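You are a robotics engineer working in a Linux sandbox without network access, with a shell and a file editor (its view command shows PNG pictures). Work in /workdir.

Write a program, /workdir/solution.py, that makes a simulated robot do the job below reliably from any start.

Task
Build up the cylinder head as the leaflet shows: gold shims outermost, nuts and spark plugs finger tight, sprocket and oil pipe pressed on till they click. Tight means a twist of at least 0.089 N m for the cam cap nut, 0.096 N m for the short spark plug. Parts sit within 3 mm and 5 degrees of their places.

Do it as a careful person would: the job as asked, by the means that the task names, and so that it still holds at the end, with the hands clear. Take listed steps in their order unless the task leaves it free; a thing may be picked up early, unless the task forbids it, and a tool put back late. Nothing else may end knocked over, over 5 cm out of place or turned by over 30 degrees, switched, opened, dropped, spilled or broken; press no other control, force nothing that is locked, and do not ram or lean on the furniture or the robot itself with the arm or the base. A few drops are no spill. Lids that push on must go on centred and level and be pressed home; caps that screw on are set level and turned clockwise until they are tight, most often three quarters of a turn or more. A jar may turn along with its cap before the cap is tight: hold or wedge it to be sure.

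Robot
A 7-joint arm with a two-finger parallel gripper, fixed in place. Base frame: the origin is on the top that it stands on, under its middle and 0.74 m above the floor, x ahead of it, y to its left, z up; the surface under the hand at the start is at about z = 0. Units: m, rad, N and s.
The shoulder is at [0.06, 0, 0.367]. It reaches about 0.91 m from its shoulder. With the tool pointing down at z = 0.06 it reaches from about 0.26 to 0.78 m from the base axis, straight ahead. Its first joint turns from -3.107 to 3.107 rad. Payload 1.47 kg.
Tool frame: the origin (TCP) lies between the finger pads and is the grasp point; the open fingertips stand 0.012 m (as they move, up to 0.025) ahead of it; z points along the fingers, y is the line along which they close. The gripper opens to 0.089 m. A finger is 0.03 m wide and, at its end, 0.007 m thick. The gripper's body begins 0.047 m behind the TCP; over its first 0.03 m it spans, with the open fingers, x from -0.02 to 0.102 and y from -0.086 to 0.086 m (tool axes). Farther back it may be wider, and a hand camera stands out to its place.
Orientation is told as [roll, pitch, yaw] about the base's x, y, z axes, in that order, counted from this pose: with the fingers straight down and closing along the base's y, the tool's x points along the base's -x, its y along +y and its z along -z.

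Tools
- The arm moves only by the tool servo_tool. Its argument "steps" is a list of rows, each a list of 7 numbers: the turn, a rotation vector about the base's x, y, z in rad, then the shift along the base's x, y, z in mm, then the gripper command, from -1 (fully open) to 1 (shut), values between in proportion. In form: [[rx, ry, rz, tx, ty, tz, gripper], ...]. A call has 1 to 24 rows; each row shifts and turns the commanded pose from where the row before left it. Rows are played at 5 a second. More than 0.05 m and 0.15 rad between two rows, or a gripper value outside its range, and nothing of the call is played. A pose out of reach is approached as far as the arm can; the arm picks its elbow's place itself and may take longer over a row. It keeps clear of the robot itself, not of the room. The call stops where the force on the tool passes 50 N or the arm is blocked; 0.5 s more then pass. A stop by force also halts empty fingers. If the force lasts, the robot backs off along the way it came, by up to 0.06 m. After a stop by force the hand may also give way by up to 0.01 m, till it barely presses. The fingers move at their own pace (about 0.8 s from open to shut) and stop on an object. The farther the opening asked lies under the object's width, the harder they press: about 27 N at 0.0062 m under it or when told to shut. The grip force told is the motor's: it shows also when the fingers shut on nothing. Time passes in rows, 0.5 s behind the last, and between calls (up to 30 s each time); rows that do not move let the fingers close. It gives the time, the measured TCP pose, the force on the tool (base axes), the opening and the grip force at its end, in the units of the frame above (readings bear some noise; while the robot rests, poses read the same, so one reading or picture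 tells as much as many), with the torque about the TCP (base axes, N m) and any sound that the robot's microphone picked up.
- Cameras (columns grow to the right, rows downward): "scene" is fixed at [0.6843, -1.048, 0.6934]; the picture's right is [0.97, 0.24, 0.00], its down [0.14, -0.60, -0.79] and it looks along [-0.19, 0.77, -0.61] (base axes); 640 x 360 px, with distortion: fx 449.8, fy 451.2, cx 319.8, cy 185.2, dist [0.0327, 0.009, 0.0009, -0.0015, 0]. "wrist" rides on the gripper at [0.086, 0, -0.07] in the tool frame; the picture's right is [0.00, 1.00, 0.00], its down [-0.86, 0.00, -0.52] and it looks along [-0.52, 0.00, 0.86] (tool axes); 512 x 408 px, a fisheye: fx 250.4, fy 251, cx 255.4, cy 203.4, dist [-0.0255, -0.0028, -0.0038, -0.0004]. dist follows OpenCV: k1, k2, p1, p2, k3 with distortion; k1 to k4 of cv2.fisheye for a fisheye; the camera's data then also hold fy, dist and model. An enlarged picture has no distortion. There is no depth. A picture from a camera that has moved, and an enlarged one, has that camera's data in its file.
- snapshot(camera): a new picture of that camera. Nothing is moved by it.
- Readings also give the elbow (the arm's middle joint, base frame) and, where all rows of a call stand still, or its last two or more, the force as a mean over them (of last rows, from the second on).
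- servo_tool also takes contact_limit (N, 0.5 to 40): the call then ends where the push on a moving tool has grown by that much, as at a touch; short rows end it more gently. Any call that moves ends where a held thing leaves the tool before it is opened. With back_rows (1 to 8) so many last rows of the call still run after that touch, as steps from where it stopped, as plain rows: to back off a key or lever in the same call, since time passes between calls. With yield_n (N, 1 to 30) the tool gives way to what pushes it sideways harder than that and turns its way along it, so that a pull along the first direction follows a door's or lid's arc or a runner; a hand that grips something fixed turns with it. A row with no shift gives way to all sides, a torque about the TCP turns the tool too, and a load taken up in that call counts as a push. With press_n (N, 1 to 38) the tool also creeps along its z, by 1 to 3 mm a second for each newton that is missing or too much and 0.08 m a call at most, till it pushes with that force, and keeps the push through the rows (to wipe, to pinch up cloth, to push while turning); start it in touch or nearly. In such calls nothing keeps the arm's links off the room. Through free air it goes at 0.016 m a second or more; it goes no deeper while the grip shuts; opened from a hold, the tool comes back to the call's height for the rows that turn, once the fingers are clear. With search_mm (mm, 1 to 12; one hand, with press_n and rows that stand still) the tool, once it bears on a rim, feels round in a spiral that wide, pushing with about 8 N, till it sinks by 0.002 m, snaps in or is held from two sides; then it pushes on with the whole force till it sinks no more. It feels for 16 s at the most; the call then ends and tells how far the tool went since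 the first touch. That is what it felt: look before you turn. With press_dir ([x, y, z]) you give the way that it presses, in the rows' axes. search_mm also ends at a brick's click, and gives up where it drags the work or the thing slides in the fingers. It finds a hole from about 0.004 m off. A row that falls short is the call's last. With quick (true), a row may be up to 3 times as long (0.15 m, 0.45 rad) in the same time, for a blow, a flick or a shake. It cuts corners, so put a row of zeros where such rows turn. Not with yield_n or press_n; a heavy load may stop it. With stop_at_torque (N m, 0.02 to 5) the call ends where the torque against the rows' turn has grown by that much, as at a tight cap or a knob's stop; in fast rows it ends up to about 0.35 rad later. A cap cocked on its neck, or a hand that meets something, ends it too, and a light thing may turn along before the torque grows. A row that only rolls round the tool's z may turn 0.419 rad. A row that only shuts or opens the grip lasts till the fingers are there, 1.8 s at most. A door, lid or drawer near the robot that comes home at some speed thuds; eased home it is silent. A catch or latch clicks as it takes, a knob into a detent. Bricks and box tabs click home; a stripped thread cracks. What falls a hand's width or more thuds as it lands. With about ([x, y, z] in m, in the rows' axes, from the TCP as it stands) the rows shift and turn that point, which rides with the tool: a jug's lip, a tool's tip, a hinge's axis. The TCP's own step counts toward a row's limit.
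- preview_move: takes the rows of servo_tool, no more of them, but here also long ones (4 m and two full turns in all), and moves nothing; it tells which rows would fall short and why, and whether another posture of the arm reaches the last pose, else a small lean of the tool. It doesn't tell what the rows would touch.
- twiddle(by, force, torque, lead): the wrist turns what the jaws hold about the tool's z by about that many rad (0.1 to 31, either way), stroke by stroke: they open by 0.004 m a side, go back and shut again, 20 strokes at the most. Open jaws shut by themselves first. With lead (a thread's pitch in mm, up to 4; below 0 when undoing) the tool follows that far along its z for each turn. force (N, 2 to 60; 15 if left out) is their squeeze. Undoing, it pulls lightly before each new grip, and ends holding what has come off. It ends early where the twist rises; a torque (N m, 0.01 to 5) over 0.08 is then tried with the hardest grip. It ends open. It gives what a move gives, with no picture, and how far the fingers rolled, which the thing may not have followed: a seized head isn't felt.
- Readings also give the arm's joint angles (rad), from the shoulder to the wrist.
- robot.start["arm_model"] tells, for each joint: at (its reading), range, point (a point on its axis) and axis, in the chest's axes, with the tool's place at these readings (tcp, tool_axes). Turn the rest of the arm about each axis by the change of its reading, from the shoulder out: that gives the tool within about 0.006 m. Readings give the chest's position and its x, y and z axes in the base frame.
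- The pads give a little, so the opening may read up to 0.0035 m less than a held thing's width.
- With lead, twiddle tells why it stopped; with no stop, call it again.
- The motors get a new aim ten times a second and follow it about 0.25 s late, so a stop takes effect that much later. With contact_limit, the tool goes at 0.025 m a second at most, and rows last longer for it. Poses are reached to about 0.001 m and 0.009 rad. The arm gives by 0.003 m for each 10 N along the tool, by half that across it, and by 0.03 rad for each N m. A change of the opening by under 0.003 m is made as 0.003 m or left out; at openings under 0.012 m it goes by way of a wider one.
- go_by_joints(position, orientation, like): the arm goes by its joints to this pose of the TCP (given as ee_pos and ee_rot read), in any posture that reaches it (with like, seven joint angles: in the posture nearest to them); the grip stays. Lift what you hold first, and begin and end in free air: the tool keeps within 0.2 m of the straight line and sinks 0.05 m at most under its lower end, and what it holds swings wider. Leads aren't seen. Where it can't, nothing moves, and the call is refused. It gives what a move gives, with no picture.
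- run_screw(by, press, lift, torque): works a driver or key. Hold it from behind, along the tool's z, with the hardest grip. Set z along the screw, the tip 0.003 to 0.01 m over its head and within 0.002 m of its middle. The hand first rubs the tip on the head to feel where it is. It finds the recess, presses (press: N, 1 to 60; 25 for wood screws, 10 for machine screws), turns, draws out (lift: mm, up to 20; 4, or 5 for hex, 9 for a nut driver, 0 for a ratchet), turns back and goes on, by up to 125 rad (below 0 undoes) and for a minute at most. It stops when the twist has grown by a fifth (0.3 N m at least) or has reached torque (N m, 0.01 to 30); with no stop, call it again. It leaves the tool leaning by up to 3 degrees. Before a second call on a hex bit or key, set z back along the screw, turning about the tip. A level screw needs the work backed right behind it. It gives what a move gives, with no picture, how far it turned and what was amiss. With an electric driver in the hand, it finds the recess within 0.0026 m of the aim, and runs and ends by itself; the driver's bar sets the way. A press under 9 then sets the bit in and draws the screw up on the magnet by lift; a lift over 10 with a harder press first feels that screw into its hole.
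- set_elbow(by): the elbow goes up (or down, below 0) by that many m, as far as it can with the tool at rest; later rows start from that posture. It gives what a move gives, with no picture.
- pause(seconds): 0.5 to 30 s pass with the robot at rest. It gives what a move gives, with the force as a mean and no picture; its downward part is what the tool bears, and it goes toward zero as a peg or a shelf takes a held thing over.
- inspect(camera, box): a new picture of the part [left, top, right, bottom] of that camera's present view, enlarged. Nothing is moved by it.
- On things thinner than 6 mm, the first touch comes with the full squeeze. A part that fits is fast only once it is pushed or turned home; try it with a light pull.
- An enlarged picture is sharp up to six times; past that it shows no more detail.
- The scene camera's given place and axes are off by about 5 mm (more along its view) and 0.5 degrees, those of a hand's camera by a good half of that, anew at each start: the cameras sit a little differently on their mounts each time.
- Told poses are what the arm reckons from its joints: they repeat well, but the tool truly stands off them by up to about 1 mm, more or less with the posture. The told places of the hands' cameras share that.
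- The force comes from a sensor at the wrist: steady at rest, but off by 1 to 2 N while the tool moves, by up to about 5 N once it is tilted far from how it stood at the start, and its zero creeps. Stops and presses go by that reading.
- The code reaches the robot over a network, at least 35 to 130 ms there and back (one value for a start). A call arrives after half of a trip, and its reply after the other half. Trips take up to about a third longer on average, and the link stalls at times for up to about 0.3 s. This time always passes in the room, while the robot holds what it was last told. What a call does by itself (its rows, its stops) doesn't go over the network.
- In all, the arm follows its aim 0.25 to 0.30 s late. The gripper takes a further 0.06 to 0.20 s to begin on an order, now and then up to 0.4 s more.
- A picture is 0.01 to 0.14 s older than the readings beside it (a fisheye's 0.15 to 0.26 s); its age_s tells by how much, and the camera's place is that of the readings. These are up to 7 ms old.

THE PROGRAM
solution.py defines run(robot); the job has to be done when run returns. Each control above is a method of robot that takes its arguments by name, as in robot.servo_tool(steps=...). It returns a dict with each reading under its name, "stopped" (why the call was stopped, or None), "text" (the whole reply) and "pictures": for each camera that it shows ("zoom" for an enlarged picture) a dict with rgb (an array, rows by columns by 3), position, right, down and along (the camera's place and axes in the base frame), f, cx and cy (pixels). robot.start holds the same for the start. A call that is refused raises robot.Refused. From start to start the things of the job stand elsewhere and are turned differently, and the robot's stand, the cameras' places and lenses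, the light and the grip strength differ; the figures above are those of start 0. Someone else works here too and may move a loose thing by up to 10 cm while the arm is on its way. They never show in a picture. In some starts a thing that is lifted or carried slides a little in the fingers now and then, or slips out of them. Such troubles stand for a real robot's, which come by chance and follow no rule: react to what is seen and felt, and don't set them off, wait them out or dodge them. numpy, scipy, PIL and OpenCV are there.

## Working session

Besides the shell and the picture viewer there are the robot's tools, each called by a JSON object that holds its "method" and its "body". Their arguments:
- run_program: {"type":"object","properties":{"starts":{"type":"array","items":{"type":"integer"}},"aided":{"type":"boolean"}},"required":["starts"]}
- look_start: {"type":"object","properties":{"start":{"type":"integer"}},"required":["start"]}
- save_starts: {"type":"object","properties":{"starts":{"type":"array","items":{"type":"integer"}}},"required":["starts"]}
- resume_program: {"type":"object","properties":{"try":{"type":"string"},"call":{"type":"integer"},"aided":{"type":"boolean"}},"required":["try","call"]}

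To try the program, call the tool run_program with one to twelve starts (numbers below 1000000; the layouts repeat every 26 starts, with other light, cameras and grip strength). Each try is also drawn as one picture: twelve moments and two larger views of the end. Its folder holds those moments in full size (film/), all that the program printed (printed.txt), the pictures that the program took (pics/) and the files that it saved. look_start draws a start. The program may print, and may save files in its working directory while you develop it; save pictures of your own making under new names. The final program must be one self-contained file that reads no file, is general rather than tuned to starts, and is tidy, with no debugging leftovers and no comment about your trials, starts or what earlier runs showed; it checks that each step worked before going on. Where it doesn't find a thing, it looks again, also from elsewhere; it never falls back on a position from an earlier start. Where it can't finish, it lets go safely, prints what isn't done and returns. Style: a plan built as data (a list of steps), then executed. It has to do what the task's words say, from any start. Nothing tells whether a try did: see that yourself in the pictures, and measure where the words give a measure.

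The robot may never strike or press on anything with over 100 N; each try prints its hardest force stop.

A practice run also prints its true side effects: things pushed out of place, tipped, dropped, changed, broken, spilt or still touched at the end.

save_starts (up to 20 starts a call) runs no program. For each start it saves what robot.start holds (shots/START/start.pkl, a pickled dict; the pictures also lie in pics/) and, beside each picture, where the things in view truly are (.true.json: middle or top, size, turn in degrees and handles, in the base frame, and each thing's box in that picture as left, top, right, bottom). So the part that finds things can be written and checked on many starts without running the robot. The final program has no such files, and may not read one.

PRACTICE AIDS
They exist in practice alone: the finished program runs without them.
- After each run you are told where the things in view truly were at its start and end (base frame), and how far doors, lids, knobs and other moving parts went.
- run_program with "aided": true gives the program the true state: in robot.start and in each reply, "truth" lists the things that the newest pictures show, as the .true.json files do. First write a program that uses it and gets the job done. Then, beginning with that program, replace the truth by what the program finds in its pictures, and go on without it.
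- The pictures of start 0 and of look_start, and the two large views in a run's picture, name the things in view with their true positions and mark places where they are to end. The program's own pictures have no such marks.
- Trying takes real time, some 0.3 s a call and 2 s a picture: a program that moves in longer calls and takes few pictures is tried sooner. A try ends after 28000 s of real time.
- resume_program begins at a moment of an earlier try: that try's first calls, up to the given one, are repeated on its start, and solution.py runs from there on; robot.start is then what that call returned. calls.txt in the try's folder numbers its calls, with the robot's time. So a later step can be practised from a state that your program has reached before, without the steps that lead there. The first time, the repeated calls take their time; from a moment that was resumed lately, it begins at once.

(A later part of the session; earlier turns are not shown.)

```bash
cd /workdir && cat src/10_geometry.py src/20_models.py
```

```text
import itertools
from dataclasses import dataclass, field

import cv2
import numpy as np
from scipy.optimize import least_squares
from scipy.spatial import ConvexHull
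from scipy.spatial.transform import Rotation

# ---------------------------------------------------------------- geometry (mm, rad; poses are 4 x 4 matrices)

PI = np.pi
EX, EY, EZ = np.eye(3)


def unit(v):
    return v / np.maximum(np.linalg.norm(v, axis=-1, keepdims=True), 1e-9)


def wrap(angle):
    return (angle + PI) % (2 * PI) - PI


def pose(position=(0, 0, 0), rotation=None):
    T = np.eye(4)
    T[:3, 3] = position
    if rotation is not None:
        T[:3, :3] = rotation
    return T


def shift(x=0.0, y=0.0, z=0.0):
    return pose((x, y, z))


def turn(rotvec):
    angle = float(np.sqrt(np.dot(rotvec, rotvec)))
    if angle < 1e-12:
        return np.eye(4)
    x, y, z = np.asarray(rotvec) / angle
    K = np.array([[0, -z, y], [z, 0, -x], [-y, x, 0]])
    return pose(rotation=np.eye(3) + np.sin(angle) * K + (1 - np.cos(angle)) * K @ K)


def rot_x(angle):
    return turn(EX * angle)


def rot_y(angle):
    return turn(EY * angle)


def rot_z(angle):
    return turn(EZ * angle)


def inv(T):
    return pose(-T[:3, :3].T @ T[:3, 3], T[:3, :3].T)


def apply(T, points):
    return np.asarray(points) @ T[:3, :3].T + T[:3, 3]


def turned_about(T, point, rotvec):
    return pose(point) @ turn(rotvec) @ pose(-np.asarray(point)) @ T


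def rotvec_between(A, B):
    """The turn, in the outer frame, that takes pose A to pose B."""
    return Rotation.from_matrix(B[:3, :3] @ A[:3, :3].T).as_rotvec()


def align(a, b):
    """The smallest turn that takes direction a to direction b."""
    axis = np.cross(a, b)
    return unit(axis) * np.arctan2(np.linalg.norm(axis), np.dot(a, b))


def heading_of(direction):
    return np.arctan2(direction[1], direction[0])


def box(x, y, z):
    return np.array(list(itertools.product(x, y, z)), float)


def lathe(profile, sides=24):
    """The corners of a convex body of revolution about z, from its (z, radius) pairs."""
    a = np.arange(sides) * 2 * PI / sides
    return np.array([(r * np.cos(t), r * np.sin(t), z) for z, r in profile for t in a])


def rod(z0, z1, radius, sides=24):
    return lathe([(z0, radius), (z1, radius)], sides)


def prism(outline, z0, z1):
    return np.array([(x, y, z) for x, y in outline for z in (z0, z1)], float)


def ring(centre, radius, normal=EZ, span=(0, 2 * PI)):
    """A circle drawn on a face, as a chain of points and the face's normal."""
    a = np.linspace(*span, 25)
    side = unit(np.cross(normal, EZ)) if abs(normal[2]) < 0.9 else EX
    return np.asarray(centre) + radius * (np.outer(np.cos(a), side) + np.outer(np.sin(a), np.cross(side, normal))), normal


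def frame_mark(x, y, z):
    corners = [(x[0], y[0]), (x[1], y[0]), (x[1], y[1]), (x[0], y[1]), (x[0], y[0])]
    return np.array([(a, b, z) for a, b in corners], float), EZ


class Shape:
    """A union of convex solids, with lines drawn on it; knows which of its edges a camera sees."""

    def __init__(self, solids, marks=(), spacing=1.5):
        self.hulls = [ConvexHull(points) for points in solids]
        self.planes = [np.unique(hull.equations.round(5), axis=0) for hull in self.hulls]
        self.corners = np.vstack([hull.points[hull.vertices] for hull in self.hulls])
        self.centre = (self.corners.min(0) + self.corners.max(0)) / 2
        self.radius = np.linalg.norm(self.corners - self.centre, axis=1).max()
        edges = [(a, b, normal, normal) for chain, normal in marks for a, b in zip(chain, chain[1:])]
        drawn = len(edges)
        for hull in self.hulls:
            for i, (simplex, others) in enumerate(zip(hull.simplices, hull.neighbors)):
                for k, j in enumerate(others):
                    if j > i and hull.equations[i, :3] @ hull.equations[j, :3] < 0.9999:
                        a, b = hull.points[np.delete(simplex, k)]
                        edges.append((a, b, hull.equations[i, :3], hull.equations[j, :3]))
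        rows = []
        for index, (a, b, first, second) in enumerate(edges):
            length = np.linalg.norm(b - a)
            n = max(1, round(length / spacing))
            sharp = index < drawn or first @ second < 0.6
            rows += [np.r_[a + (b - a) * (k + 0.5) / n, (b - a) / length, first, second, sharp, length / n] for k in range(n)]
        rows = np.array(rows)
        rows = rows[self.distance(rows[:, :3]) > -0.2]
        self.points, self.tangents, self.first, self.second = (rows[:, k:k + 3] for k in (0, 3, 6, 9))
        self.sharp, self.lengths = rows[:, 12] > 0, rows[:, 13]

    def distance(self, points):
        """A lower bound of each point's distance from the shape, below 0 inside."""
        return np.min([(points @ p[:, :3].T + p[:, 3]).max(1) for p in self.planes], axis=0)

    def hides(self, points, eye, margin=-0.25):
        hidden = np.zeros(len(points), bool)
        for p in self.planes:
            start = points @ p[:, :3].T + p[:, 3] - margin
            rate = p[:, :3] @ eye + p[:, 3] - margin - start
            t = -start / np.where(np.abs(rate) < 1e-9, 1e-9, rate)
            hidden |= np.where(rate < 0, t, 0).max(1).clip(0) < np.where(rate < 0, 1, t).min(1).clip(None, 1)
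        return hidden

    def edges_seen_from(self, eye):
        sight = eye - self.points
        a, b = (sight * self.first).sum(1) > 0, (sight * self.second).sum(1) > 0
        index = np.flatnonzero((a != b) | (self.sharp & a))
        return index[~self.hides(self.points[index], eye)]

    def skin(self, spacing=3.0):
        """Points spread over the surface."""
        found = []
        for hull in self.hulls:
            for a, b, c in hull.points[hull.simplices]:
                n = int(max(np.linalg.norm(b - a), np.linalg.norm(c - a), np.linalg.norm(c - b)) / spacing) + 1
                i, j = np.triu_indices(n + 1)
                found.append(a + np.outer(i / n, b - a) + np.outer(1 - j / n, c - a))
        found = np.vstack(found)
        return found[np.unique(np.round(found / spacing * 1.3), axis=0, return_index=True)[1]]


# ---------------------------------------------------------------- the kit
# Head frame: x along the camshaft toward the chain end, y toward the leaflet, z up from the table.

BOARD_TOP, LOW_DECK, DECK, CAM_AXIS, STUD_TOP = 15.0, 58.0, 75.0, 101.0, 125.0
BORES, SADDLES, STUD_Y, PORT_X, PORT_Y, PLUG_Y = (-78, -22, 22, 78), (-50, 50), 23, 22, 35, -64
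ALONG_X = rot_y(PI / 2)

HEAD = Shape(
    [box((-100, 100), (-37, 48), (BOARD_TOP, DECK)), box((-100, 100), (-87, -30), (BOARD_TOP, LOW_DECK))]
    + [box((x - 9, x + 9), (s * 11.15, s * 32), (DECK - 1, CAM_AXIS)) for x in SADDLES for s in (-1, 1)]
    + [box((x - 9, x + 9), (-13, 13), (DECK - 1, CAM_AXIS - 11)) for x in SADDLES]
    + [lathe([(CAM_AXIS - 1, 3.9), (STUD_TOP - 1.2, 3.9), (STUD_TOP, 2.8)], 12) + (x, s * STUD_Y, 0)
       for x in SADDLES for s in (-1, 1)],
    [ring((x, 0, DECK), 14) for x in BORES]
    + [ring((s * PORT_X, PORT_Y, DECK), r) for s in (-1, 1) for r in (4.22, 7.27)]
    + [ring((x, PLUG_Y, LOW_DECK), r) for x in SADDLES for r in (7.09, 12.26)]
    + [frame_mark((70, 98), (-72, -56), LOW_DECK), frame_mark((-25, 25), (-74, -54), LOW_DECK)], spacing=4)

BOARD_X, BOARD_Y, TABLE_EDGE = (-340, 340), (-126, 174), -172
POSTS = (-305, -258, -211, -164)
BOARD = Shape([box(BOARD_X, BOARD_Y, (0, BOARD_TOP))], spacing=10)
FIXTURES = Shape(
    [rod(BOARD_TOP, 22, 3.6, 8) + (x, 34, 0) for x in POSTS]
    + [rod(BOARD_TOP, 23, 7.5, 12) + (x, -26, 0) for x in POSTS]
    + [box((s * 100, s * 112), (-60, 22), (BOARD_TOP, 23)) for s in (-1, 1)]
    + [box((-70, 70), y, (BOARD_TOP, 23)) for y in ((-99, -87), (48, 60))]
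    + [box((x - 16, x + 16), (-100, -69), (BOARD_TOP, 31)) for x in (210, 280)]
    + [box((x - 7, x + 7), (114, 150), (BOARD_TOP, 72)) for x in SADDLES]
    + [box((x - 12, x + 12), (87, 111), (BOARD_TOP, 28.5)) for x in (228, 272)]
    + [box((214, 236), (-8, 16), (BOARD_TOP, 27)), box((220, 230), (-19, 27), (BOARD_TOP, 27))]
    + [box((280, 300), (-22, 30), (BOARD_TOP, 31)), box((287, 293), (-28, 36), (BOARD_TOP, 31))], spacing=3)
NAME_PLATE = Shape([box((-85, 85), (-122, -104), (BOARD_TOP - 0.2, BOARD_TOP + 0.1))])

# Leaflet frame: x along its foot, y toward its back.
LEAFLET_LEAN = rot_x(np.radians(50))
LEAFLET = Shape([apply(LEAFLET_LEAN, box((-210, 210), (0, 297), (-1, 1)))], spacing=6)

TAPPET = Shape([lathe([(0, 12.2), (1.4, 13.5), (23.5, 13.5), (24, 12.9)])], [ring((0, 0, 24), 12.15)])
SHIM = Shape([lathe([(0, 10.4), (0.6, 11), (3.4, 11), (4, 10.4)])])
NUT = Shape([rod(0, 13, 7.5, 6)], [ring((0, 0, 13), 4.3), ring((0, 0, 0), 4.3, -EZ)], spacing=1)
CAP = Shape(
    [prism([(sx * x, sy * y) for x, y in ((32, 4), (28, 9)) for sx in (-1, 1) for sy in (-1, 1)], 0, 16),
     np.vstack([box((-15.5, 15.5), (-9, 9), (15.4,)), box((-9.1, 9.1), (-9, 9), (19,))])],
    [ring((s * STUD_Y, 0, z), 4.55, n) for s in (-1, 1) for z, n in ((16, EZ), (0, -EZ))]
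    + [ring((0, s * 9, 0), 11.2, s * EY, (0, PI)) for s in (-1, 1)])
PLUG = Shape([lathe([(0, 5.8), (1, 6.8), (13, 6.8)]), rod(12, 21, 10), rod(20, 31, 12, 6),
              lathe([(30, 6.3), (46, 6.3), (63.5, 5)]), rod(62.5, 72, 2.8, 12)])
SPACER = Shape([lathe([(-5, 13.3), (-4.3, 14), (4.3, 14), (5, 13.3)])], [ring((0, 0, s * 5), 7.6, s * EZ) for s in (-1, 1)])
SPROCKET = Shape([rod(-7, 7, 12.3), rod(-2.2, 2.2, 26)], [ring((0, 0, s * 7), 7.8, s * EZ) for s in (-1, 1)])
PIPE = Shape(
    [rod(0, 38, 3.5, 12) + (s * PORT_X, 0, 0) for s in (-1, 1)]
    + [lathe([(8, 6.4), (13.5, 6.4), (14.5, 5.4)], 16) + (s * PORT_X, 0, 0) for s in (-1, 1)]
    + [apply(shift(z=47) @ ALONG_X, points)
       for points in (rod(-14, 14, 3.5, 12), lathe([(-9, 5.4), (-8.2, 6.2), (8.2, 6.2), (9, 5.4)]))])
CAMSHAFT = Shape(
    [rod(-96, 101, 8.5), rod(100, 104, 13), lathe([(103, 7), (129, 7), (133, 4.5)])]
    + [rod(x - 9, x + 9, 11) for x in SADDLES] + [rod(s * 36, s * 40, 14.5) for s in (-1, 1)]
    + [rod(x - 6, x + 6, 12.5) for x in BORES], spacing=2.5)
```

```bash
cd /workdir && cat src/30_vision.py src/40_hand.py src/50_bench.py
```

```text
# ---------------------------------------------------------------- pictures and fitting shapes to their edges

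class View:
    """One picture with its camera. A hand camera's known mounting error is taken out."""

    def __init__(self, picture, mounting=np.eye(4), tool=None):
        u, _, vt = np.linalg.svd(np.column_stack([picture[k] for k in ("right", "down", "along")]))
        self.told = pose(np.asarray(picture["position"]) * 1000, u @ vt)
        self.camera = self.told @ mounting
        self.tool = tool
        self.focal = np.array([picture["f"], picture.get("fy", picture["f"])])
        self.middle = np.array([picture["cx"], picture["cy"]])
        self.distortion = picture.get("dist")
        self.rgb = np.ascontiguousarray(picture["rgb"])
        self.size = np.array(self.rgb.shape[1::-1])
        tone = cv2.GaussianBlur(np.log(self.rgb.astype(np.float32) + 20), (0, 0), 0.8)
        self.slopes = [cv2.Sobel(tone, cv2.CV_32F, dx, 1 - dx, scale=1 / 8) for dx in (1, 0)]
        self._maps = {}

    @property
    def eye(self):
        return self.camera[:3, 3]

    def project(self, points):
        local = (points - self.eye) @ self.camera[:3, :3]
        xy = local[..., :2] / np.maximum(local[..., 2:], 1.0)
        if self.distortion is not None:
            r2 = (xy ** 2).sum(-1, keepdims=True).clip(0, 2)
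            xy = xy * (1 + self.distortion[0] * r2 + self.distortion[1] * r2 ** 2)
        return xy * self.focal + self.middle

    def shows(self, pixels, border=2):
        return ((pixels >= border) & (pixels <= self.size - 1 - border)).all(-1)

    def scale_at(self, point):
        """Pixels per mm."""
        return self.focal[0] / max((point - self.eye) @ self.camera[:3, 2], 1.0)

    def ray(self, pixel):
        return self.camera[:3, :3] @ np.append((pixel - self.middle) / self.focal, 1)

    def sample(self, image, pixels):
        pixels = pixels.astype(np.float32)
        return cv2.remap(image, pixels[..., 0], pixels[..., 1], cv2.INTER_LINEAR)

    def contrast(self, pixels, normals):
        """The colour step across the given normals, less the step along them."""
        gx, gy = (self.sample(slope, pixels) for slope in self.slopes)
        nx, ny = normals[:, None, :1], normals[:, None, 1:]
        return np.linalg.norm(gx * nx + gy * ny, axis=-1) - 1.5 * np.linalg.norm(gx * ny - gy * nx, axis=-1)

    def edge_maps(self, step):
        """Shrunk by `step`: for each of 12 directions, how surely an edge runs nearby."""
        if step not in self._maps:
            gx, gy = self.slopes
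            maps = []
            for a in np.arange(12) * PI / 12:
                c, s = np.float32(np.cos(a)), np.float32(np.sin(a))
                across = np.linalg.norm(gx * c + gy * s, axis=-1)
                crisp = across - 1.5 * np.linalg.norm(gx * s - gy * c, axis=-1) - 0.5 * cv2.blur(across, (9, 9))
                sure = cv2.dilate(edge_certainty(crisp), np.ones((step + 1 + step % 2,) * 2))[::step, ::step]
                maps.append(cv2.GaussianBlur(sure, (3, 3), 0.6))
            self._maps[step] = np.array(maps)
        return self._maps[step]


def edge_certainty(contrast):
    return np.clip((contrast - 0.006) / 0.03, 0, 1)


def outline(shape, T, view, screens=()):
    """The shape's edge points that the view shows: their indices, pixels and normals in the picture."""
    index = shape.edges_seen_from(apply(inv(T), view.eye))
    points = apply(T, shape.points[index])
    pixels = view.project(points)
    keep = view.shows(pixels)
    for screen, S in screens:
        keep[keep] = ~screen.hides(apply(inv(S), points[keep]), apply(inv(S), view.eye))
    index, points, pixels = index[keep], points[keep], pixels[keep]
    along = unit(view.project(points + 0.1 * shape.tangents[index] @ T[:3, :3].T) - pixels)
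    return index, pixels, along[:, ::-1] * (1, -1)


def edge_profiles(view, pixels, normals, reach):
    offsets = np.arange(-int(2 * reach) - 6, int(2 * reach) + 7) / 2
    contrast = view.contrast(pixels[:, None] + offsets[None, :, None] * normals[:, None], normals)
    crisp = contrast[:, 6:-6] - 0.5 * np.minimum(contrast[:, :-12], contrast[:, 12:]).clip(0)
    return offsets[6:-6], contrast[:, 5:-5], crisp


def nearest_edges(view, pixels, normals, reach):
    """For each point, how far along its normal the likeliest edge lies, and how sure that edge is."""
    offsets, contrast, crisp = edge_profiles(view, pixels, normals, reach)
    before, here, after = contrast[:, :-2], contrast[:, 1:-1], contrast[:, 2:]
    sure = edge_certainty(crisp) * ((here >= before) & (here > after))
    liking = sure * np.abs(here) ** 0.3 * np.exp(-(offsets / reach) ** 2)
    at = np.arange(len(pixels)), liking.argmax(1)
    bend = np.minimum(before[at] - 2 * here[at] + after[at], -1e-6)
    return offsets[at[1]] + 0.25 * np.clip((before[at] - after[at]) / bend, -1, 1), sure[at]


@dataclass
class Fit:
    pose: np.ndarray
    match: float = 0.0      # the share of the expected edges that are there
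    length: float = 0.0     # of the expected edges, in mm

    @property
    def evidence(self):
        return (self.match - 0.4) * self.length


def judge(shape, T, views, screens=lambda view: ()):
    found = length = 0.0
    for view in views:
        index, pixels, normals = outline(shape, T, view, screens(view))
        if len(index):
            slack = max(1.2, 0.45 * view.scale_at(apply(T, shape.centre)))
            offset, sure = nearest_edges(view, pixels, normals, 1.5 * slack)
            found += (sure * np.exp(-(offset / slack) ** 4)) @ shape.lengths[index]
            length += shape.lengths[index].sum()
    return Fit(T, found / max(length, 1e-6), length / len(views))


def refine(shape, T, views, reaches=(3, 2, 1.2, 0.8), slack=(9, 9, 9, 0.3, 0.3, 0.3), axes=np.eye(3),
           screens=lambda view: (), prior=None):
    """Pulls pose T onto the pictures' edges. `reaches` are the search widths in mm, round by round;
    `slack` is how far the pose may be off `prior` along and about `axes`."""
    prior = T if prior is None else prior
    stiffness = np.kron(np.eye(2), axes.T) / np.array(slack)[:, None]
    for reach in reaches:
        pairs = []
        for view in views:
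            index, pixels, normals = outline(shape, T, view, screens(view))
            if len(index) > 5:
                scale = view.scale_at(apply(T, shape.centre))
                width = max(2.0, reach * scale)
                offset, sure = nearest_edges(view, pixels, normals, width)
                pairs.append((view, shape.points[index], pixels + offset[:, None] * normals, normals, sure, width))
        for _ in range(4):
            centre = apply(T, shape.centre)
            rows, errors = [stiffness], [stiffness @ np.r_[apply(prior, shape.centre) - centre, rotvec_between(T, prior)]]
            for view, local, target, normals, sure, width in pairs:
                points = apply(T, local)
                pixels = view.project(points)
                error = ((target - pixels) * normals).sum(1)
                slope = np.column_stack([((view.project(points + e) - pixels) * normals).sum(1) for e in 0.01 * np.eye(3)]) * 100
                weight = np.sqrt(sure / (1 + (3 * error / width) ** 2)) / width
                rows.append(np.column_stack([slope, np.cross(points - centre, slope)]) * weight[:, None])
                errors.append(error * weight)
            step = np.linalg.lstsq(np.vstack(rows), np.concatenate(errors), rcond=None)[0]
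            T = pose(step[:3]) @ turned_about(T, centre, step[3:])
    return judge(shape, T, views, screens)


def slide(shape, T, view, reach, screens=(), grain=1.0):
    """The best match of the shape when it slides level by up to `reach` mm."""
    centre = apply(T, shape.centre)
    scale = view.scale_at(centre)
    step = max(1, round(grain * scale))
    maps = view.edge_maps(step)
    index, pixels, normals = outline(shape, T, view, screens)
    if len(index) < 8:
        return Fit(T)
    pick = slice(None, None, 1 + len(index) // 200)
    n = int(reach * scale / step) + 1
    cells = np.round(pixels[pick] / step).astype(int)
    bins = np.round(np.arctan2(normals[pick, 1], normals[pick, 0]) / PI * 12).astype(int) % 12
    key = step, n
    if key not in view._maps:
        view._maps[key] = np.pad(maps, ((0, 0), (n, n + 1), (n, n + 1)))
    padded, total = view._maps[key], np.zeros((2 * n + 1, 2 * n + 1), np.float32)
    for (x, y), k in zip(cells, bins):
        total += padded[k, y:y + 2 * n + 1, x:x + 2 * n + 1]
    y, x = np.unravel_index(total.argmax(), total.shape)
    ray = view.ray(view.project(centre) + step * np.array([x - n, y - n]))
    moved = view.eye + ray * (centre[2] - view.eye[2]) / ray[2]
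    return Fit(pose(moved - centre) @ T, total.max() / len(cells), shape.lengths[index].sum())


# ---------------------------------------------------------------- the arm and its hand

FULL_OPENING = 88.8
TOOL_AT_ZERO = pose(rotation=np.diag([-1.0, 1, -1]))
CAMERA = pose((86.3, 0, -69.4), np.column_stack([(0, 1, 0), (-0.8553, 0, -0.5182), (-0.5182, 0, 0.8553)]))


class Setback(Exception):
    """A try did not work, and another may."""


def downward(heading, tilt=0.0):
    """Fingers down, the camera's side toward `heading` and lifted by `tilt`."""
    return rot_z(heading) @ rot_y(-tilt) @ rot_x(PI)


def finger_reach(opening):
    return float(np.interp(opening, (35, 50, 70, FULL_OPENING), (25, 23.2, 19, 12.6)))


def hand_boxes(narrow, wide):
    """Boxes (low corner, high corner) around the hand while its opening lies between the two."""
    tip, back, a, b = finger_reach(narrow), finger_reach(wide) - 43, narrow / 2, wide / 2
    fingers = [((-15, a, back), (15, b + 7, tip)), ((-11, a, back), (11, b + 12.5, tip - 6)),
               ((-14, a, -50), (14, b + 22, tip - 41)), ((-14, a, -90), (14, min(b + 45, 78), tip - 50))]
    mirrored = [((lo[0], -hi[1], lo[2]), (hi[0], -lo[1], hi[2])) for lo, hi in fingers]
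    body = [((-22, -54, -62), (22, 54, -47)), ((-30, -54, -85), (30, 54, -60)), ((-38, -54, -150), (38, 54, -80)),
            ((66, -22, -108), (106, 22, -52)), ((30, -10, -125), (80, 10, -78)), ((-62, -25, -125), (-30, 25, -70)),
            ((-45, -45, -295), (45, 45, -150))]
    return np.array(fingers + mirrored + body, float)


def fingers_shape(opening):
    boxes = hand_boxes(opening, opening)[[0, 1, 2, 4, 5, 6]] + [[-0.7], [0.7]]
    return Shape([box(*b.T) for b in boxes], spacing=50)


class Kinematics:
    def __init__(self, start):
        model = start["arm_model"]
        chest = pose(np.array(start["chest position"]) * 1000, np.array(start["chest axes"]).T)
        self.zero, self.limits = np.array(model["at"]), np.array(model["range"])
        self.points = apply(chest, np.array(model["point"]) * 1000)
        self.axes = unit(np.array(model["axis"]) @ chest[:3, :3].T)
        self.tool = chest @ pose(np.array(model["tcp"]) * 1000, np.array(model["tool_axes"]).T)
        self.shoulder = self.points[1]
        upper, fore = np.linalg.norm(self.points[[3, 4]] - self.points[[1, 3]], axis=1)
        self.span = upper + fore

    def forward(self, joints):
        T, points, axes = np.eye(4), [], []
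        for point, axis, angle in zip(self.points, self.axes, joints - self.zero):
            points.append(apply(T, point))
            axes.append(T[:3, :3] @ axis)
            step = turn(axis * angle)
            step[:3, 3] = point - step[:3, :3] @ point
            T = T @ step
        return T @ self.tool, np.array(points), np.array(axes)

    def outward(self, point):
        return heading_of(point - self.shoulder)

    def stretch(self, T):
        """Roughly how far the wrist is from the shoulder, as a share of the arm's length."""
        z = T[..., :3, 2]
        flange = T[..., :3, 3] - 247 * z - self.shoulder
        across = flange - (flange * z).sum(-1, keepdims=True) * z
        return np.linalg.norm(flange - 76 * unit(across), axis=-1) / self.span

    def solve(self, T, seed=None):
        """Joint angles with the elbow up and room to spare in every joint, or None."""
        if self.stretch(T) > 0.985:
            return None
        facing = self.outward(apply(T, (0, 0, -200)))
        q = np.array([facing, 0.3, 0, 1.7, 0, 1.0, 0]) if seed is None else seed.copy()
        for _ in range(40):
            tool, points, axes = self.forward(q)
            error = np.r_[T[:3, 3] - tool[:3, 3], 300 * rotvec_between(tool, T), -10 * q[2], -3 * q[4]]
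            J = np.vstack([np.cross(axes, tool[:3, 3] - points).T, 300 * axes.T, 10 * np.eye(7)[2], 3 * np.eye(7)[4]])
            step = np.linalg.solve(J.T @ J + 60 * np.eye(7), J.T @ error)
            q += step * min(1, 0.5 / max(np.abs(step).max(), 1e-9))
            if np.abs(step).max() < 2e-3:
                break
        q[6] = wrap(q[6])
        room = np.minimum(q - self.limits[:, 0], self.limits[:, 1] - q)
        return q if np.linalg.norm(error[:6]) < 2 and (room > (0.1, 0.1, 0.1, 0.06, 0.1, 0.1, 0.2)).all() else None


class Hand:
    """Moves the tool and keeps the newest readings. `aim` is the pose last commanded."""

    def __init__(self, robot):
        self.robot = robot
        self.arm = Kinematics(robot.start)
        self.lens = robot.start["pictures"]["wrist"]
        self.mounting = np.eye(4)
        self.command = -1.0
        self.read(robot.start)
        self.aim = self.tool

    def read(self, reply):
        self.tool = pose(np.array(reply["ee_pos"]) * 1000, Rotation.from_euler("xyz", reply["ee_rot"]).as_matrix()) @ TOOL_AT_ZERO
        self.joints = np.array(reply["joint angles"])
        self.opening = reply["opening"] * 1000
        self.force, self.torque = np.array(reply["contact_force"]), np.array(reply["ft_torque"])
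        self.text = reply["text"]
        self.stopped = bool(reply["stopped"]) or "out of reach" in self.text

    def follow(self, path, rests=0, **options):
        """Plays one row for each pose. Tells whether the last one was reached without a stop."""
        path = list(path) + list(path[-1:] or [self.aim]) * rests
        for start in range(0, len(path), 24):
            rows = []
            for T in path[start:start + 24]:
                rows.append([*map(float, rotvec_between(self.aim, T)), *map(float, T[:3, 3] - self.aim[:3, 3]), self.command])
                self.aim = T
            self.read(self.robot.servo_tool(steps=rows, **options))
            if self.stopped:
                self.aim = self.tool
                return False
        return True

    def line(self, goal, pace=45.0, rests=0, **options):
        return self.follow(between(self.aim, goal, pace), rests, **options)

    def settle(self, goal):
        """In free air: makes up for what the commanded pose has drifted from the measured one."""
        if np.linalg.norm(self.tool[:3, 3] - self.aim[:3, 3]) > 1.5 or np.linalg.norm(rotvec_between(self.tool, self.aim)) > 0.012:
            self.aim = self.tool
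            self.line(goal, rests=1)

    def by_joints(self, goal, joints):
        angles = Rotation.from_matrix((goal @ inv(TOOL_AT_ZERO))[:3, :3]).as_euler("xyz")
        self.read(self.robot.go_by_joints(position=(goal[:3, 3] / 1000).tolist(), orientation=angles.tolist(), like=joints.tolist()))
        self.aim = self.tool

    def set_opening(self, opening):
        self.command = float(np.clip(1 - 2 * opening / FULL_OPENING, -1, 1))
        self.follow([], rests=1)
        return self.opening

    def picture(self, point, radius):
        """An enlarged picture of the ball of that radius around the point."""
        local = apply(inv(self.tool @ CAMERA @ self.mounting), point)
        angle = np.arctan2(np.linalg.norm(local[:2]), local[2])
        bent = angle * (1 + sum(k * angle ** (2 * i + 2) for i, k in enumerate(self.lens["dist"])))
        middle = unit(local[:2]) * bent * self.lens["f"] + (self.lens["cx"], self.lens["cy"])
        half = max(36.0, self.lens["f"] * np.arctan(radius / np.linalg.norm(local)))
        size = np.array(self.lens["rgb"].shape[1::-1])
        middle = np.clip(middle, 20, size - 20)
        corners = np.clip([middle - half, middle + half], 0, size).round().ravel()
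        reply = self.robot.inspect(camera="wrist", box=[int(c) for c in corners])
        view = View(reply["pictures"]["zoom"], self.mounting)
        view.tool = view.told @ inv(CAMERA)
        return view


def between(A, B, pace=45.0, spin=0.0):
    """Poses from A to B, a row apart. `spin` is a turn about the vertical that the way has to make."""
    rest = rotvec_between(rot_z(spin) @ A, B)
    way = B[:3, 3] - A[:3, 3]
    n = int(max(np.linalg.norm(way) / pace, (abs(spin) + np.linalg.norm(rest)) / 0.14)) + 1
    return [pose(A[:3, 3] + way * s, (rot_z(spin * s) @ turn(apply(rot_z(-spin), rest) * s) @ A)[:3, :3])
            for s in np.arange(1, n + 1) / n]


# ---------------------------------------------------------------- the bench: what stands where, and free ways

def colours(rgb):
    """Brightness, warmth (red over blue) and greenness, the last two free of the light's strength."""
    r, g, b = np.moveaxis(np.log(rgb.astype(np.float32) + 6), -1, 0)
    return (r + g + b) / 3, r - b, g - (r + b) / 2 - 0.25 * (r - b)


def grid(x, y, z, spacing):
    a, b = np.meshgrid(np.arange(x[0], x[1], spacing), np.arange(y[0], y[1], spacing))
    return np.stack([a, b, np.full(a.shape, float(z))], -1)


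def top_view(view, points):
    pixels = view.project(points)
    return view.sample(view.rgb, pixels), view.shows(pixels)


def find_board(view):
    """The head frame, roughly: a wooden board with the grey head on it and blue shims at one end, on a green mat."""
    cell = 5.0
    area = grid((-400, 1300), (-1250, 1250), BOARD_TOP, cell)
    rgb, seen = top_view(view, area)
    bright, warm, green = colours(rgb)
    cast = np.median(green[seen])
    mat = seen * np.clip((green - cast) / 0.08, 0, 1)
    lit = np.clip((bright - np.percentile(bright[seen], 40)) / 0.3, 0, 1)
    wood = seen * (1 - mat) * lit * np.clip((warm - np.median(warm[mat > 0.8]) - 0.35) / 0.15, 0, 1)
    blue = seen * np.clip((-warm - 0.4) / 0.3, 0, 1)
    layers = [m.astype(np.float32) for m in (wood, mat, blue)]
    local = grid((-420, 421), (-420, 421), 0, cell)
    best = (-np.inf, None)
    for heading in np.radians(np.arange(0, 360, 2.5)):
        x, y = np.moveaxis(apply(rot_z(-heading), local), -1, 0)[:2]
        beyond = np.maximum(np.abs(x) - BOARD_X[1], np.maximum(BOARD_Y[0] - y, y - BOARD_Y[1]))
        head = (np.abs(x) < 95) & (y > -80) & (y < 40)
        board, band = (beyond < 0) & ((np.abs(x) > 140) | (y > 90)), (beyond > 0) & (beyond < 40)
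        shims = (np.abs(x - np.mean(POSTS)) < 90) & (np.abs(y + 26) < 20)
        patterns = (1.0 * board - band - 0.5 * head, 1.0 * band - board - head, 12.0 * shims)
        score = sum(cv2.matchTemplate(layer, pattern.astype(np.float32), cv2.TM_CCORR) for layer, pattern in zip(layers, patterns))
        row, column = np.unravel_index(score.argmax(), score.shape)
        if score.max() > best[0]:
            middle = area[row + len(local) // 2, column + len(local) // 2]
            best = score.max(), shift(*middle[:2]) @ rot_z(heading)
    return best[1]
```

View /workdir/start0/pics/000_scene.png

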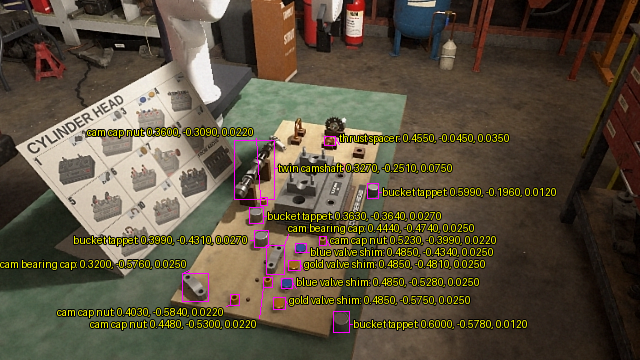

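```bash
cd /workdir && cat dev/lib.py dev/truth.py dev/t5.py dev/x1.py solution.py mont.py; ls runs v; ls runs/009_start1 runs/009_start1/pics | head -80
```

```text
import glob,sys,pickle
sys.path.insert(0,'/workdir')
from mont import mont
for _f in sorted(glob.glob('/workdir/src/[1-8]*.py')): exec(compile(open(_f).read(),_f,'exec'))
np.set_printoptions(precision=2,suppress=True,linewidth=170)
def over(view,items,s=1,crop=None,gamma=.8,screens=()):
    im=(255*(view.rgb[:,:,::-1]/255.)**gamma).astype(np.uint8); o=np.zeros(2)
    if crop is not None:
        c=view.project(np.array(crop[0])); h=crop[1]*view.scale_at(np.array(crop[0])); o=c-h; s=crop[2]/(2*h)
        im=cv2.warpAffine(im,np.array([[s,0,-o[0]*s],[0,s,-o[1]*s]]),(crop[2],crop[2]),flags=cv2.INTER_CUBIC)
    elif s!=1: im=cv2.warpAffine(im,np.array([[s,0,0],[0,s,0.]]),tuple(int(v) for v in view.size*s),flags=cv2.INTER_CUBIC)
    for k,(shape,T) in enumerate(items):
        for q in outline(shape,T,view,screens)[1]: cv2.circle(im,tuple(np.round((q-o)*s*8).astype(int)),7,(0,0,255) if k%2==0 else (255,0,255),-1,cv2.LINE_AA,3)
    return im
def show(T): return 'p%s z%s x%s'%(T[:3,3].round(1),T[:3,2].round(2),T[:3,0].round(2))
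import json,numpy as np
def things(s):
    T={}
    for c in ['scene','wrist']:
        for t in json.load(open(f'/workdir/shots/{s%26}/pics/000_{c}.true.json'))['things']: T[(t['name'],tuple(t['centre']))]=t
    return list(T.values())
def trueH(s):
    sh=[t for t in things(s) if 'shim' in t['name']]; a=np.radians(sh[0]['yaw']); H=np.eye(4)
    H[:2,:2]=[[np.cos(a),-np.sin(a)],[np.sin(a),np.cos(a)]]; H[:2,3]=np.mean([t['centre'][:2] for t in sh],0)*1000+H[:2,:2]@[234.5,26]
    return H
from lib import *
from truth import *
import time
for s in range(26):
    if s==2: continue
    st=pickle.load(open(f'/workdir/shots/{s}/start.pkl','rb')); t=time.time()
    H=find_board(View(st['pictures']['scene'])); E=inv(trueH(s))@H
    print(s,E[:2,3].round(0),np.degrees(heading_of(E[:,0])).round(1),end=' | ')
print(time.time()-t)
import numpy as np, cv2, time, pickle, json
from scipy.spatial.transform import Rotation as Rot
R0=np.diag([-1.,1,-1])
def rv(v): return Rot.from_rotvec(v).as_matrix()
def Rz(a): return rv([0,0,a])
def Ry(a): return rv([0,a,0])
def eul(R): return Rot.from_matrix(R@R0.T).as_euler('xyz').tolist()
CAM_P=np.array([86,0,-70.]); CAM_A=np.array([-0.52,0,0.8541])
LOG=open('log.txt','w')
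def log(*a): print(*a,file=LOG,flush=True)
def down(head,tilt=0.):
    # camera side toward heading; tilt>0 lifts camera side
    return Rz(head)@Ry(-tilt)@np.diag([1.,-1,-1])
class Arm:
    def __init__(s,robot):
        s.r=robot; s.g=-1; s.take(robot.start); s.log=[]; s.cp,s.cR=s.p,s.R
    def take(s,r):
        s.last=r
        if 'ee_pos' in r:
            s.p=np.array(r['ee_pos'])*1000; s.R=Rot.from_euler('xyz',r['ee_rot']).as_matrix()@R0
        return r
    def sync(s): s.cp,s.cR=s.p,s.R
    def joints(s,p,head):
        az=np.arctan2(p[1],p[0]-60)
        s.take(s.r.go_by_joints(position=(np.array(p)/1000).tolist(),orientation=eul(down(head)),like=[az,-.1,0,2.1,0,1.0,(az-head+np.pi)%(2*np.pi)-np.pi])); s.cp,s.cR=np.array(p,float),down(head)
    def move(s,p,R=None,step=45,rstep=0.14,hold=0,**kw):
        R=s.cR if R is None else R
        d=np.array(p)-s.cp; w=Rot.from_matrix(R@s.cR.T).as_rotvec()
        n=max(1,int(np.ceil(max(np.linalg.norm(d)/step,np.linalg.norm(w)/rstep))))
        rows=[[*map(float,w/n),*map(float,d/n),s.g]]*n+[[0,0,0,0,0,0,s.g]]*hold
        s.cp,s.cR=np.array(p,float),R
        for i in range(0,len(rows),24):
            r=s.take(s.r.servo_tool(steps=rows[i:i+24],**kw))
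            if r['stopped'] or 'out of reach' in r['text']: log('STOP',r['stopped'],[l for l in r['text'].split('\n') if 'reach' in l]); s.sync(); break
        return r
    def grip(s,w):
        s.g=float(np.clip(1-2*w/88.8,-1,1)); r=s.take(s.r.servo_tool(steps=[[0,0,0,0,0,0,s.g]])); return r['opening']*1000
    def look(s,target,dist,head,tilt=0.):
        R=down(head,tilt)
        return s.move(np.array(target)-R@(CAM_P+CAM_A*dist),R)
    def zoom(s,z,c=(255,203),tag=''):
        w,h=204/z,204/z
        r=s.r.inspect(camera='wrist',box=[int(c[0]-w),int(c[1]-h),int(c[0]+w),int(c[1]+h)])
        pic=r['pictures']['zoom']; s.log.append(dict(tag=tag,p=s.p,R=s.R,**pic)); return pic
    def st(s,tag):
        r=s.last; log(tag,r['t'],s.p.round(1),'err',(s.p-s.cp).round(1),(1000*Rot.from_matrix(s.R@s.cR.T).as_rotvec()).round(0),'q',np.round(r['joint angles'],2),'w',round(r['opening']*1000,1),'F',r['contact_force'],r['ft_torque'])
    def more(s): log('   ',[l for l in s.last['text'].split('\n') if l.split(':')[0] not in ('t','ee_pos','ee_rot','contact_force','ft_torque','opening','joint angles','elbow','chest position','chest axes',"joints allow a turn about the tool's z of")])
import numpy as np, cv2, time, pickle, json
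from scipy.spatial.transform import Rotation as Rot
R0=np.diag([-1.,1,-1])
def rv(v): return Rot.from_rotvec(v).as_matrix()
def Rz(a): return rv([0,0,a])
def Ry(a): return rv([0,a,0])
def eul(R): return Rot.from_matrix(R@R0.T).as_euler('xyz').tolist()
CAM_P=np.array([86,0,-70.]); CAM_A=np.array([-0.52,0,0.8541])
LOG=open('log.txt','w')
def log(*a): print(*a,file=LOG,flush=True)
def down(head,tilt=0.):
    # camera side toward heading; tilt>0 lifts camera side
    return Rz(head)@Ry(-tilt)@np.diag([1.,-1,-1])
class Arm:
    def __init__(s,robot):
        s.r=robot; s.g=-1; s.take(robot.start); s.log=[]; s.cp,s.cR=s.p,s.R
    def take(s,r):
        s.last=r
        if 'ee_pos' in r:
            s.p=np.array(r['ee_pos'])*1000; s.R=Rot.from_euler('xyz',r['ee_rot']).as_matrix()@R0
        return r
    def sync(s): s.cp,s.cR=s.p,s.R
    def joints(s,p,head):
        az=np.arctan2(p[1],p[0]-60)
        s.take(s.r.go_by_joints(position=(np.array(p)/1000).tolist(),orientation=eul(down(head)),like=[az,-.1,0,2.1,0,1.0,(az-head+np.pi)%(2*np.pi)-np.pi])); s.cp,s.cR=np.array(p,float),down(head)
    def move(s,p,R=None,step=45,rstep=0.14,hold=0,**kw):
        R=s.cR if R is None else R
        d=np.array(p)-s.cp; w=Rot.from_matrix(R@s.cR.T).as_rotvec()
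        n=max(1,int(np.ceil(max(np.linalg.norm(d)/step,np.linalg.norm(w)/rstep))))
        rows=[[*map(float,w/n),*map(float,d/n),s.g]]*n+[[0,0,0,0,0,0,s.g]]*hold
        s.cp,s.cR=np.array(p,float),R
        for i in range(0,len(rows),24):
            r=s.take(s.r.servo_tool(steps=rows[i:i+24],**kw))
            if r['stopped'] or 'out of reach' in r['text']: log('STOP',r['stopped'],[l for l in r['text'].split('\n') if 'reach' in l]); s.sync(); break
        return r
    def grip(s,w):
        s.g=float(np.clip(1-2*w/88.8,-1,1)); r=s.take(s.r.servo_tool(steps=[[0,0,0,0,0,0,s.g]])); return r['opening']*1000
    def look(s,target,dist,head,tilt=0.):
        R=down(head,tilt)
        return s.move(np.array(target)-R@(CAM_P+CAM_A*dist),R)
    def zoom(s,z,c=(255,203),tag=''):
        w,h=204/z,204/z
        r=s.r.inspect(camera='wrist',box=[int(c[0]-w),int(c[1]-h),int(c[0]+w),int(c[1]+h)])
        pic=r['pictures']['zoom']; s.log.append(dict(tag=tag,p=s.p,R=s.R,**pic)); return pic
    def st(s,tag):
        r=s.last; log(tag,r['t'],s.p.round(1),'err',(s.p-s.cp).round(1),(1000*Rot.from_matrix(s.R@s.cR.T).as_rotvec()).round(0),'q',np.round(r['joint angles'],2),'w',round(r['opening']*1000,1),'F',r['contact_force'],r['ft_torque'])
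    def more(s): log('   ',[l for l in s.last['text'].split('\n') if l.split(':')[0] not in ('t','ee_pos','ee_rot','contact_force','ft_torque','opening','joint angles','elbow','chest position','chest axes',"joints allow a turn about the tool's z of")])
def run(robot):
    a=Arm(robot)
    a.joints([420,-200,300],-0.5); a.look([458,-270,75],200,-1.57,0.2)
    def rec(tag): a.zoom(2,tag=tag); a.log[-1].update(cp=a.cp,cR=a.cR,q=a.last['joint angles'])
    rec('arrive'); a.move(a.cp); rec('hold')
    for i in range(8): a.move(a.cp+[.25,0,0]); rec('x')
    for i in range(5): a.move(a.cp+[-.25,0,0]); rec('-x')
    for i in range(4): a.move(a.cp+[0,0,-.25]); rec('-z')
    for i in range(3):
        a.move(a.cp+[0,0,40]); a.move(a.cp+[0,0,-40]); rec('updown')
    for i in range(3):
        a.move(a.cp+[0,0,40],Rz(1)@a.cR); a.move(a.cp+[0,0,-40],Rz(-1)@a.cR,hold=i*2); rec('turn')
    pickle.dump(a.log,open('log.pkl','wb'))
import sys,cv2,glob,numpy as np
def mont(ims,cols,out='v/a.png',scale=1,labels=None):
    h=max(i.shape[0] for i in ims); w=max(i.shape[1] for i in ims)
    rows=(len(ims)+cols-1)//cols
    M=np.zeros((rows*h,cols*w,3),np.uint8)
    for k,i in enumerate(ims):
        i=i.copy()
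        if i.ndim==2: i=cv2.cvtColor(i,cv2.COLOR_GRAY2BGR)
        cv2.putText(i,str(k if labels is None else labels[k]),(3,16),0,0.55,(0,255,255),2)
        M[k//cols*h:k//cols*h+i.shape[0],k%cols*w:k%cols*w+i.shape[1]]=i
    if scale!=1: M=cv2.resize(M,None,fx=scale,fy=scale,interpolation=cv2.INTER_AREA)
    cv2.imwrite(out,M)
if __name__=='__main__':
    fs=sorted(glob.glob(sys.argv[1]))
    if len(sys.argv)>4: fs=eval('fs['+sys.argv[4]+']')
    mont([cv2.imread(f) for f in fs],int(sys.argv[2]),scale=float(sys.argv[3]),labels=[f.split('/')[-1][:-4] for f in fs])
runs:
003_start1
004_start1
005_start1
006_start1
007_start1
008_start1
009_start1

v:
a.png
runs/009_start1:
calls.txt
film
film.png
log.pkl
log.txt
pics
printed.txt
solution.py

runs/009_start1/pics:
000_scene.json
000_scene.png
000_wrist.json
000_wrist.png
004_zoom.json
004_zoom.png
006_zoom.json
006_zoom.png
008_zoom.json
008_zoom.png
010_zoom.json
010_zoom.png
012_zoom.json
012_zoom.png
014_zoom.json
014_zoom.png
017_zoom.json
017_zoom.png
019_zoom.json
019_zoom.png
021_zoom.json
021_zoom.png
023_zoom.json
023_zoom.png
025_zoom.json
025_zoom.png
027_zoom.json
027_zoom.png
030_zoom.json
030_zoom.png
032_zoom.json
032_zoom.png
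034_zoom.json
034_zoom.png
036_zoom.json
036_zoom.png
038_zoom.json
038_zoom.png
040_zoom.json
040_zoom.png
043_zoom.json
043_zoom.png
046_zoom.json
046_zoom.png
049_zoom.json
049_zoom.png
053_zoom.json
053_zoom.png
056_zoom.json
056_zoom.png
060_zoom.json
060_zoom.png
064_zoom.json
064_zoom.png
```

```bash
cd /workdir && ls runs/005_start1/pics/*.png runs/006_start1/pics/*.png runs/008_start1/pics/*.png | wc -l; ls runs/005_start1/pics/*.png | xargs -n1 basename | tr '\n' ' '; echo; ls runs/006_start1/pics/*.png | xargs -n1 basename | tr '\n' ' '; echo;  ls runs/008_start1/pics/*.png | xargs -n1 basename | tr '\n' ' '; python3 mont.py 'runs/006_start1/pics/*zoom.png' 5 0.6 '0:20'; cat tab.py; cat shots/1/pics/000_scene.true.json | head -c 1500
```

```text
83
000_scene.png 000_wrist.png 021_zoom.png 024_zoom.png 026_zoom.png 028_zoom.png 030_zoom.png 033_zoom.png 035_zoom.png 037_zoom.png 039_zoom.png 042_zoom.png 044_zoom.png 046_zoom.png 049_zoom.png 051_zoom.png 053_zoom.png 056_zoom.png 061_zoom.png 063_zoom.png 065_zoom.png 067_zoom.png 070_zoom.png 072_zoom.png 
000_scene.png 000_wrist.png 004_zoom.png 006_zoom.png 009_zoom.png 012_zoom.png 016_zoom.png 018_zoom.png 021_zoom.png 024_zoom.png 027_zoom.png 030_zoom.png 032_zoom.png 035_zoom.png 039_zoom.png 041_zoom.png 044_zoom.png 047_zoom.png 051_zoom.png 053_zoom.png 056_zoom.png 058_zoom.png 062_zoom.png 065_zoom.png 067_zoom.png 070_zoom.png 073_zoom.png 076_zoom.png 078_zoom.png 081_zoom.png 084_zoom.png 087_zoom.png 089_zoom.png 092_zoom.png 095_zoom.png 097_zoom.png 100_zoom.png 102_zoom.png 106_zoom.png 108_zoom.png 110_zoom.png 113_zoom.png 
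000_scene.png 000_wrist.png 006_zoom.png 008_zoom.png 011_zoom.png 013_zoom.png 014_zoom.png 021_zoom.png 022_zoom.png 025_zoom.png 026_zoom.png 028_zoom.png 029_zoom.png 032_zoom.png 033_zoom.png 036_zoom.png 037_zoom.png import json,numpy as np
def things(s):
    T={}
    for c in ['scene','wrist']:
        for t in json.load(open(f'shots/{s}/pics/000_{c}.true.json'))['things']:
            T[(t['name'],tuple(t['centre']))]=t
    return list(T.values())
if __name__=='__main__':
  names=set()
  for s in range(26):
    if s==2: continue
    T=things(s)
    names|={(t['name'],tuple(t['size'])) for t in T}
    sh=[t for t in T if 'shim' in t['name']]
    a=np.radians(sh[0]['yaw']); 
    o=np.mean([t['centre'] for t in sh],0)
    R=np.array([[np.cos(a),np.sin(a)],[-np.sin(a),np.cos(a)]])
    out=f"{s} n={len(T)} yaw{sh[0]['yaw']:.0f} o={o.round(3)} | "
    for t in T:
        p=R@(np.array(t['centre'][:2])-o[:2])*1000
        if 'shim' in t['name']: out+=t['name'][0]+f"{p[0]:.0f} "; continue
        if t['tilt']==0 and t['name'][:3] not in('twi',): continue
        out+=f"[{t['name'].split()[-1][:4]} {p[0]:.0f},{p[1]:.0f},{t['centre'][2]*1000:.0f} y{(t['yaw']-sh[0]['yaw']+180)%360-180:.0f} t{t['tilt']}] "
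    print(out)
  print(names)
{"time_s": 0.0, "things": [{"name": "bucket tappet", "centre": [0.395, -0.503, 0.027], "size": [0.027, 0.027, 0.024], "yaw": -99.0, "tilt": 0, "foot_top_z": [0.015, 0.039], "box": [229, 205, 242, 219]}, {"name": "gold valve shim", "centre": [0.485, -0.575, 0.025], "size": [0.022, 0.022, 0.004], "yaw": 90.0, "tilt": 0, "foot_top_z": [0.023, 0.027], "box": [221, 257, 231, 268]}, {"name": "bucket tappet", "centre": [0.369, -0.332, 0.027], "size": [0.027, 0.027, 0.024], "yaw": 49.0, "tilt": 0, "foot_top_z": [0.015, 0.039], "box": [288, 159, 300, 173]}, {"name": "blue valve shim", "centre": [0.485, -0.528, 0.025], "size": [0.022, 0.022, 0.004], "yaw": 90.0, "tilt": 0, "foot_top_z": [0.023, 0.027], "box": [239, 247, 250, 257]}, {"name": "bucket tappet", "centre": [0.299, -0.379, 0.027], "size": [0.027, 0.027, 0.024], "yaw": -2.0, "tilt": 0, "foot_top_z": [0.015, 0.039], "box": [255, 145, 268, 159]}, {"name": "blue valve shim", "centre": [0.485, -0.434, 0.025], "size": [0.022, 0.022, 0.004], "yaw": 90.0, "tilt": 0, "foot_top_z": [0.023, 0.027], "box": [276, 225, 286, 235]}, {"name": "bucket tappet", "centre": [0.583, -0.269, 0.027], "size": [0.027, 0.027, 0.024], "yaw": 125.0, "tilt": 0, "foot_top_z": [0.015, 0.039], "box": [359, 222, 372, 236]}, {"name": "gold valve shim", "centre": [0.485, -0.481, 0.025], "size": [0.022, 0.022, 0.004], "yaw": 90.0, "tilt": 0, "foot_top_z": [0.023, 0.027], "box": [258, 236, 269, 246]}, {"name": "twin camshaft", "centre": [0.327, -0.251, 0.075], "si
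```

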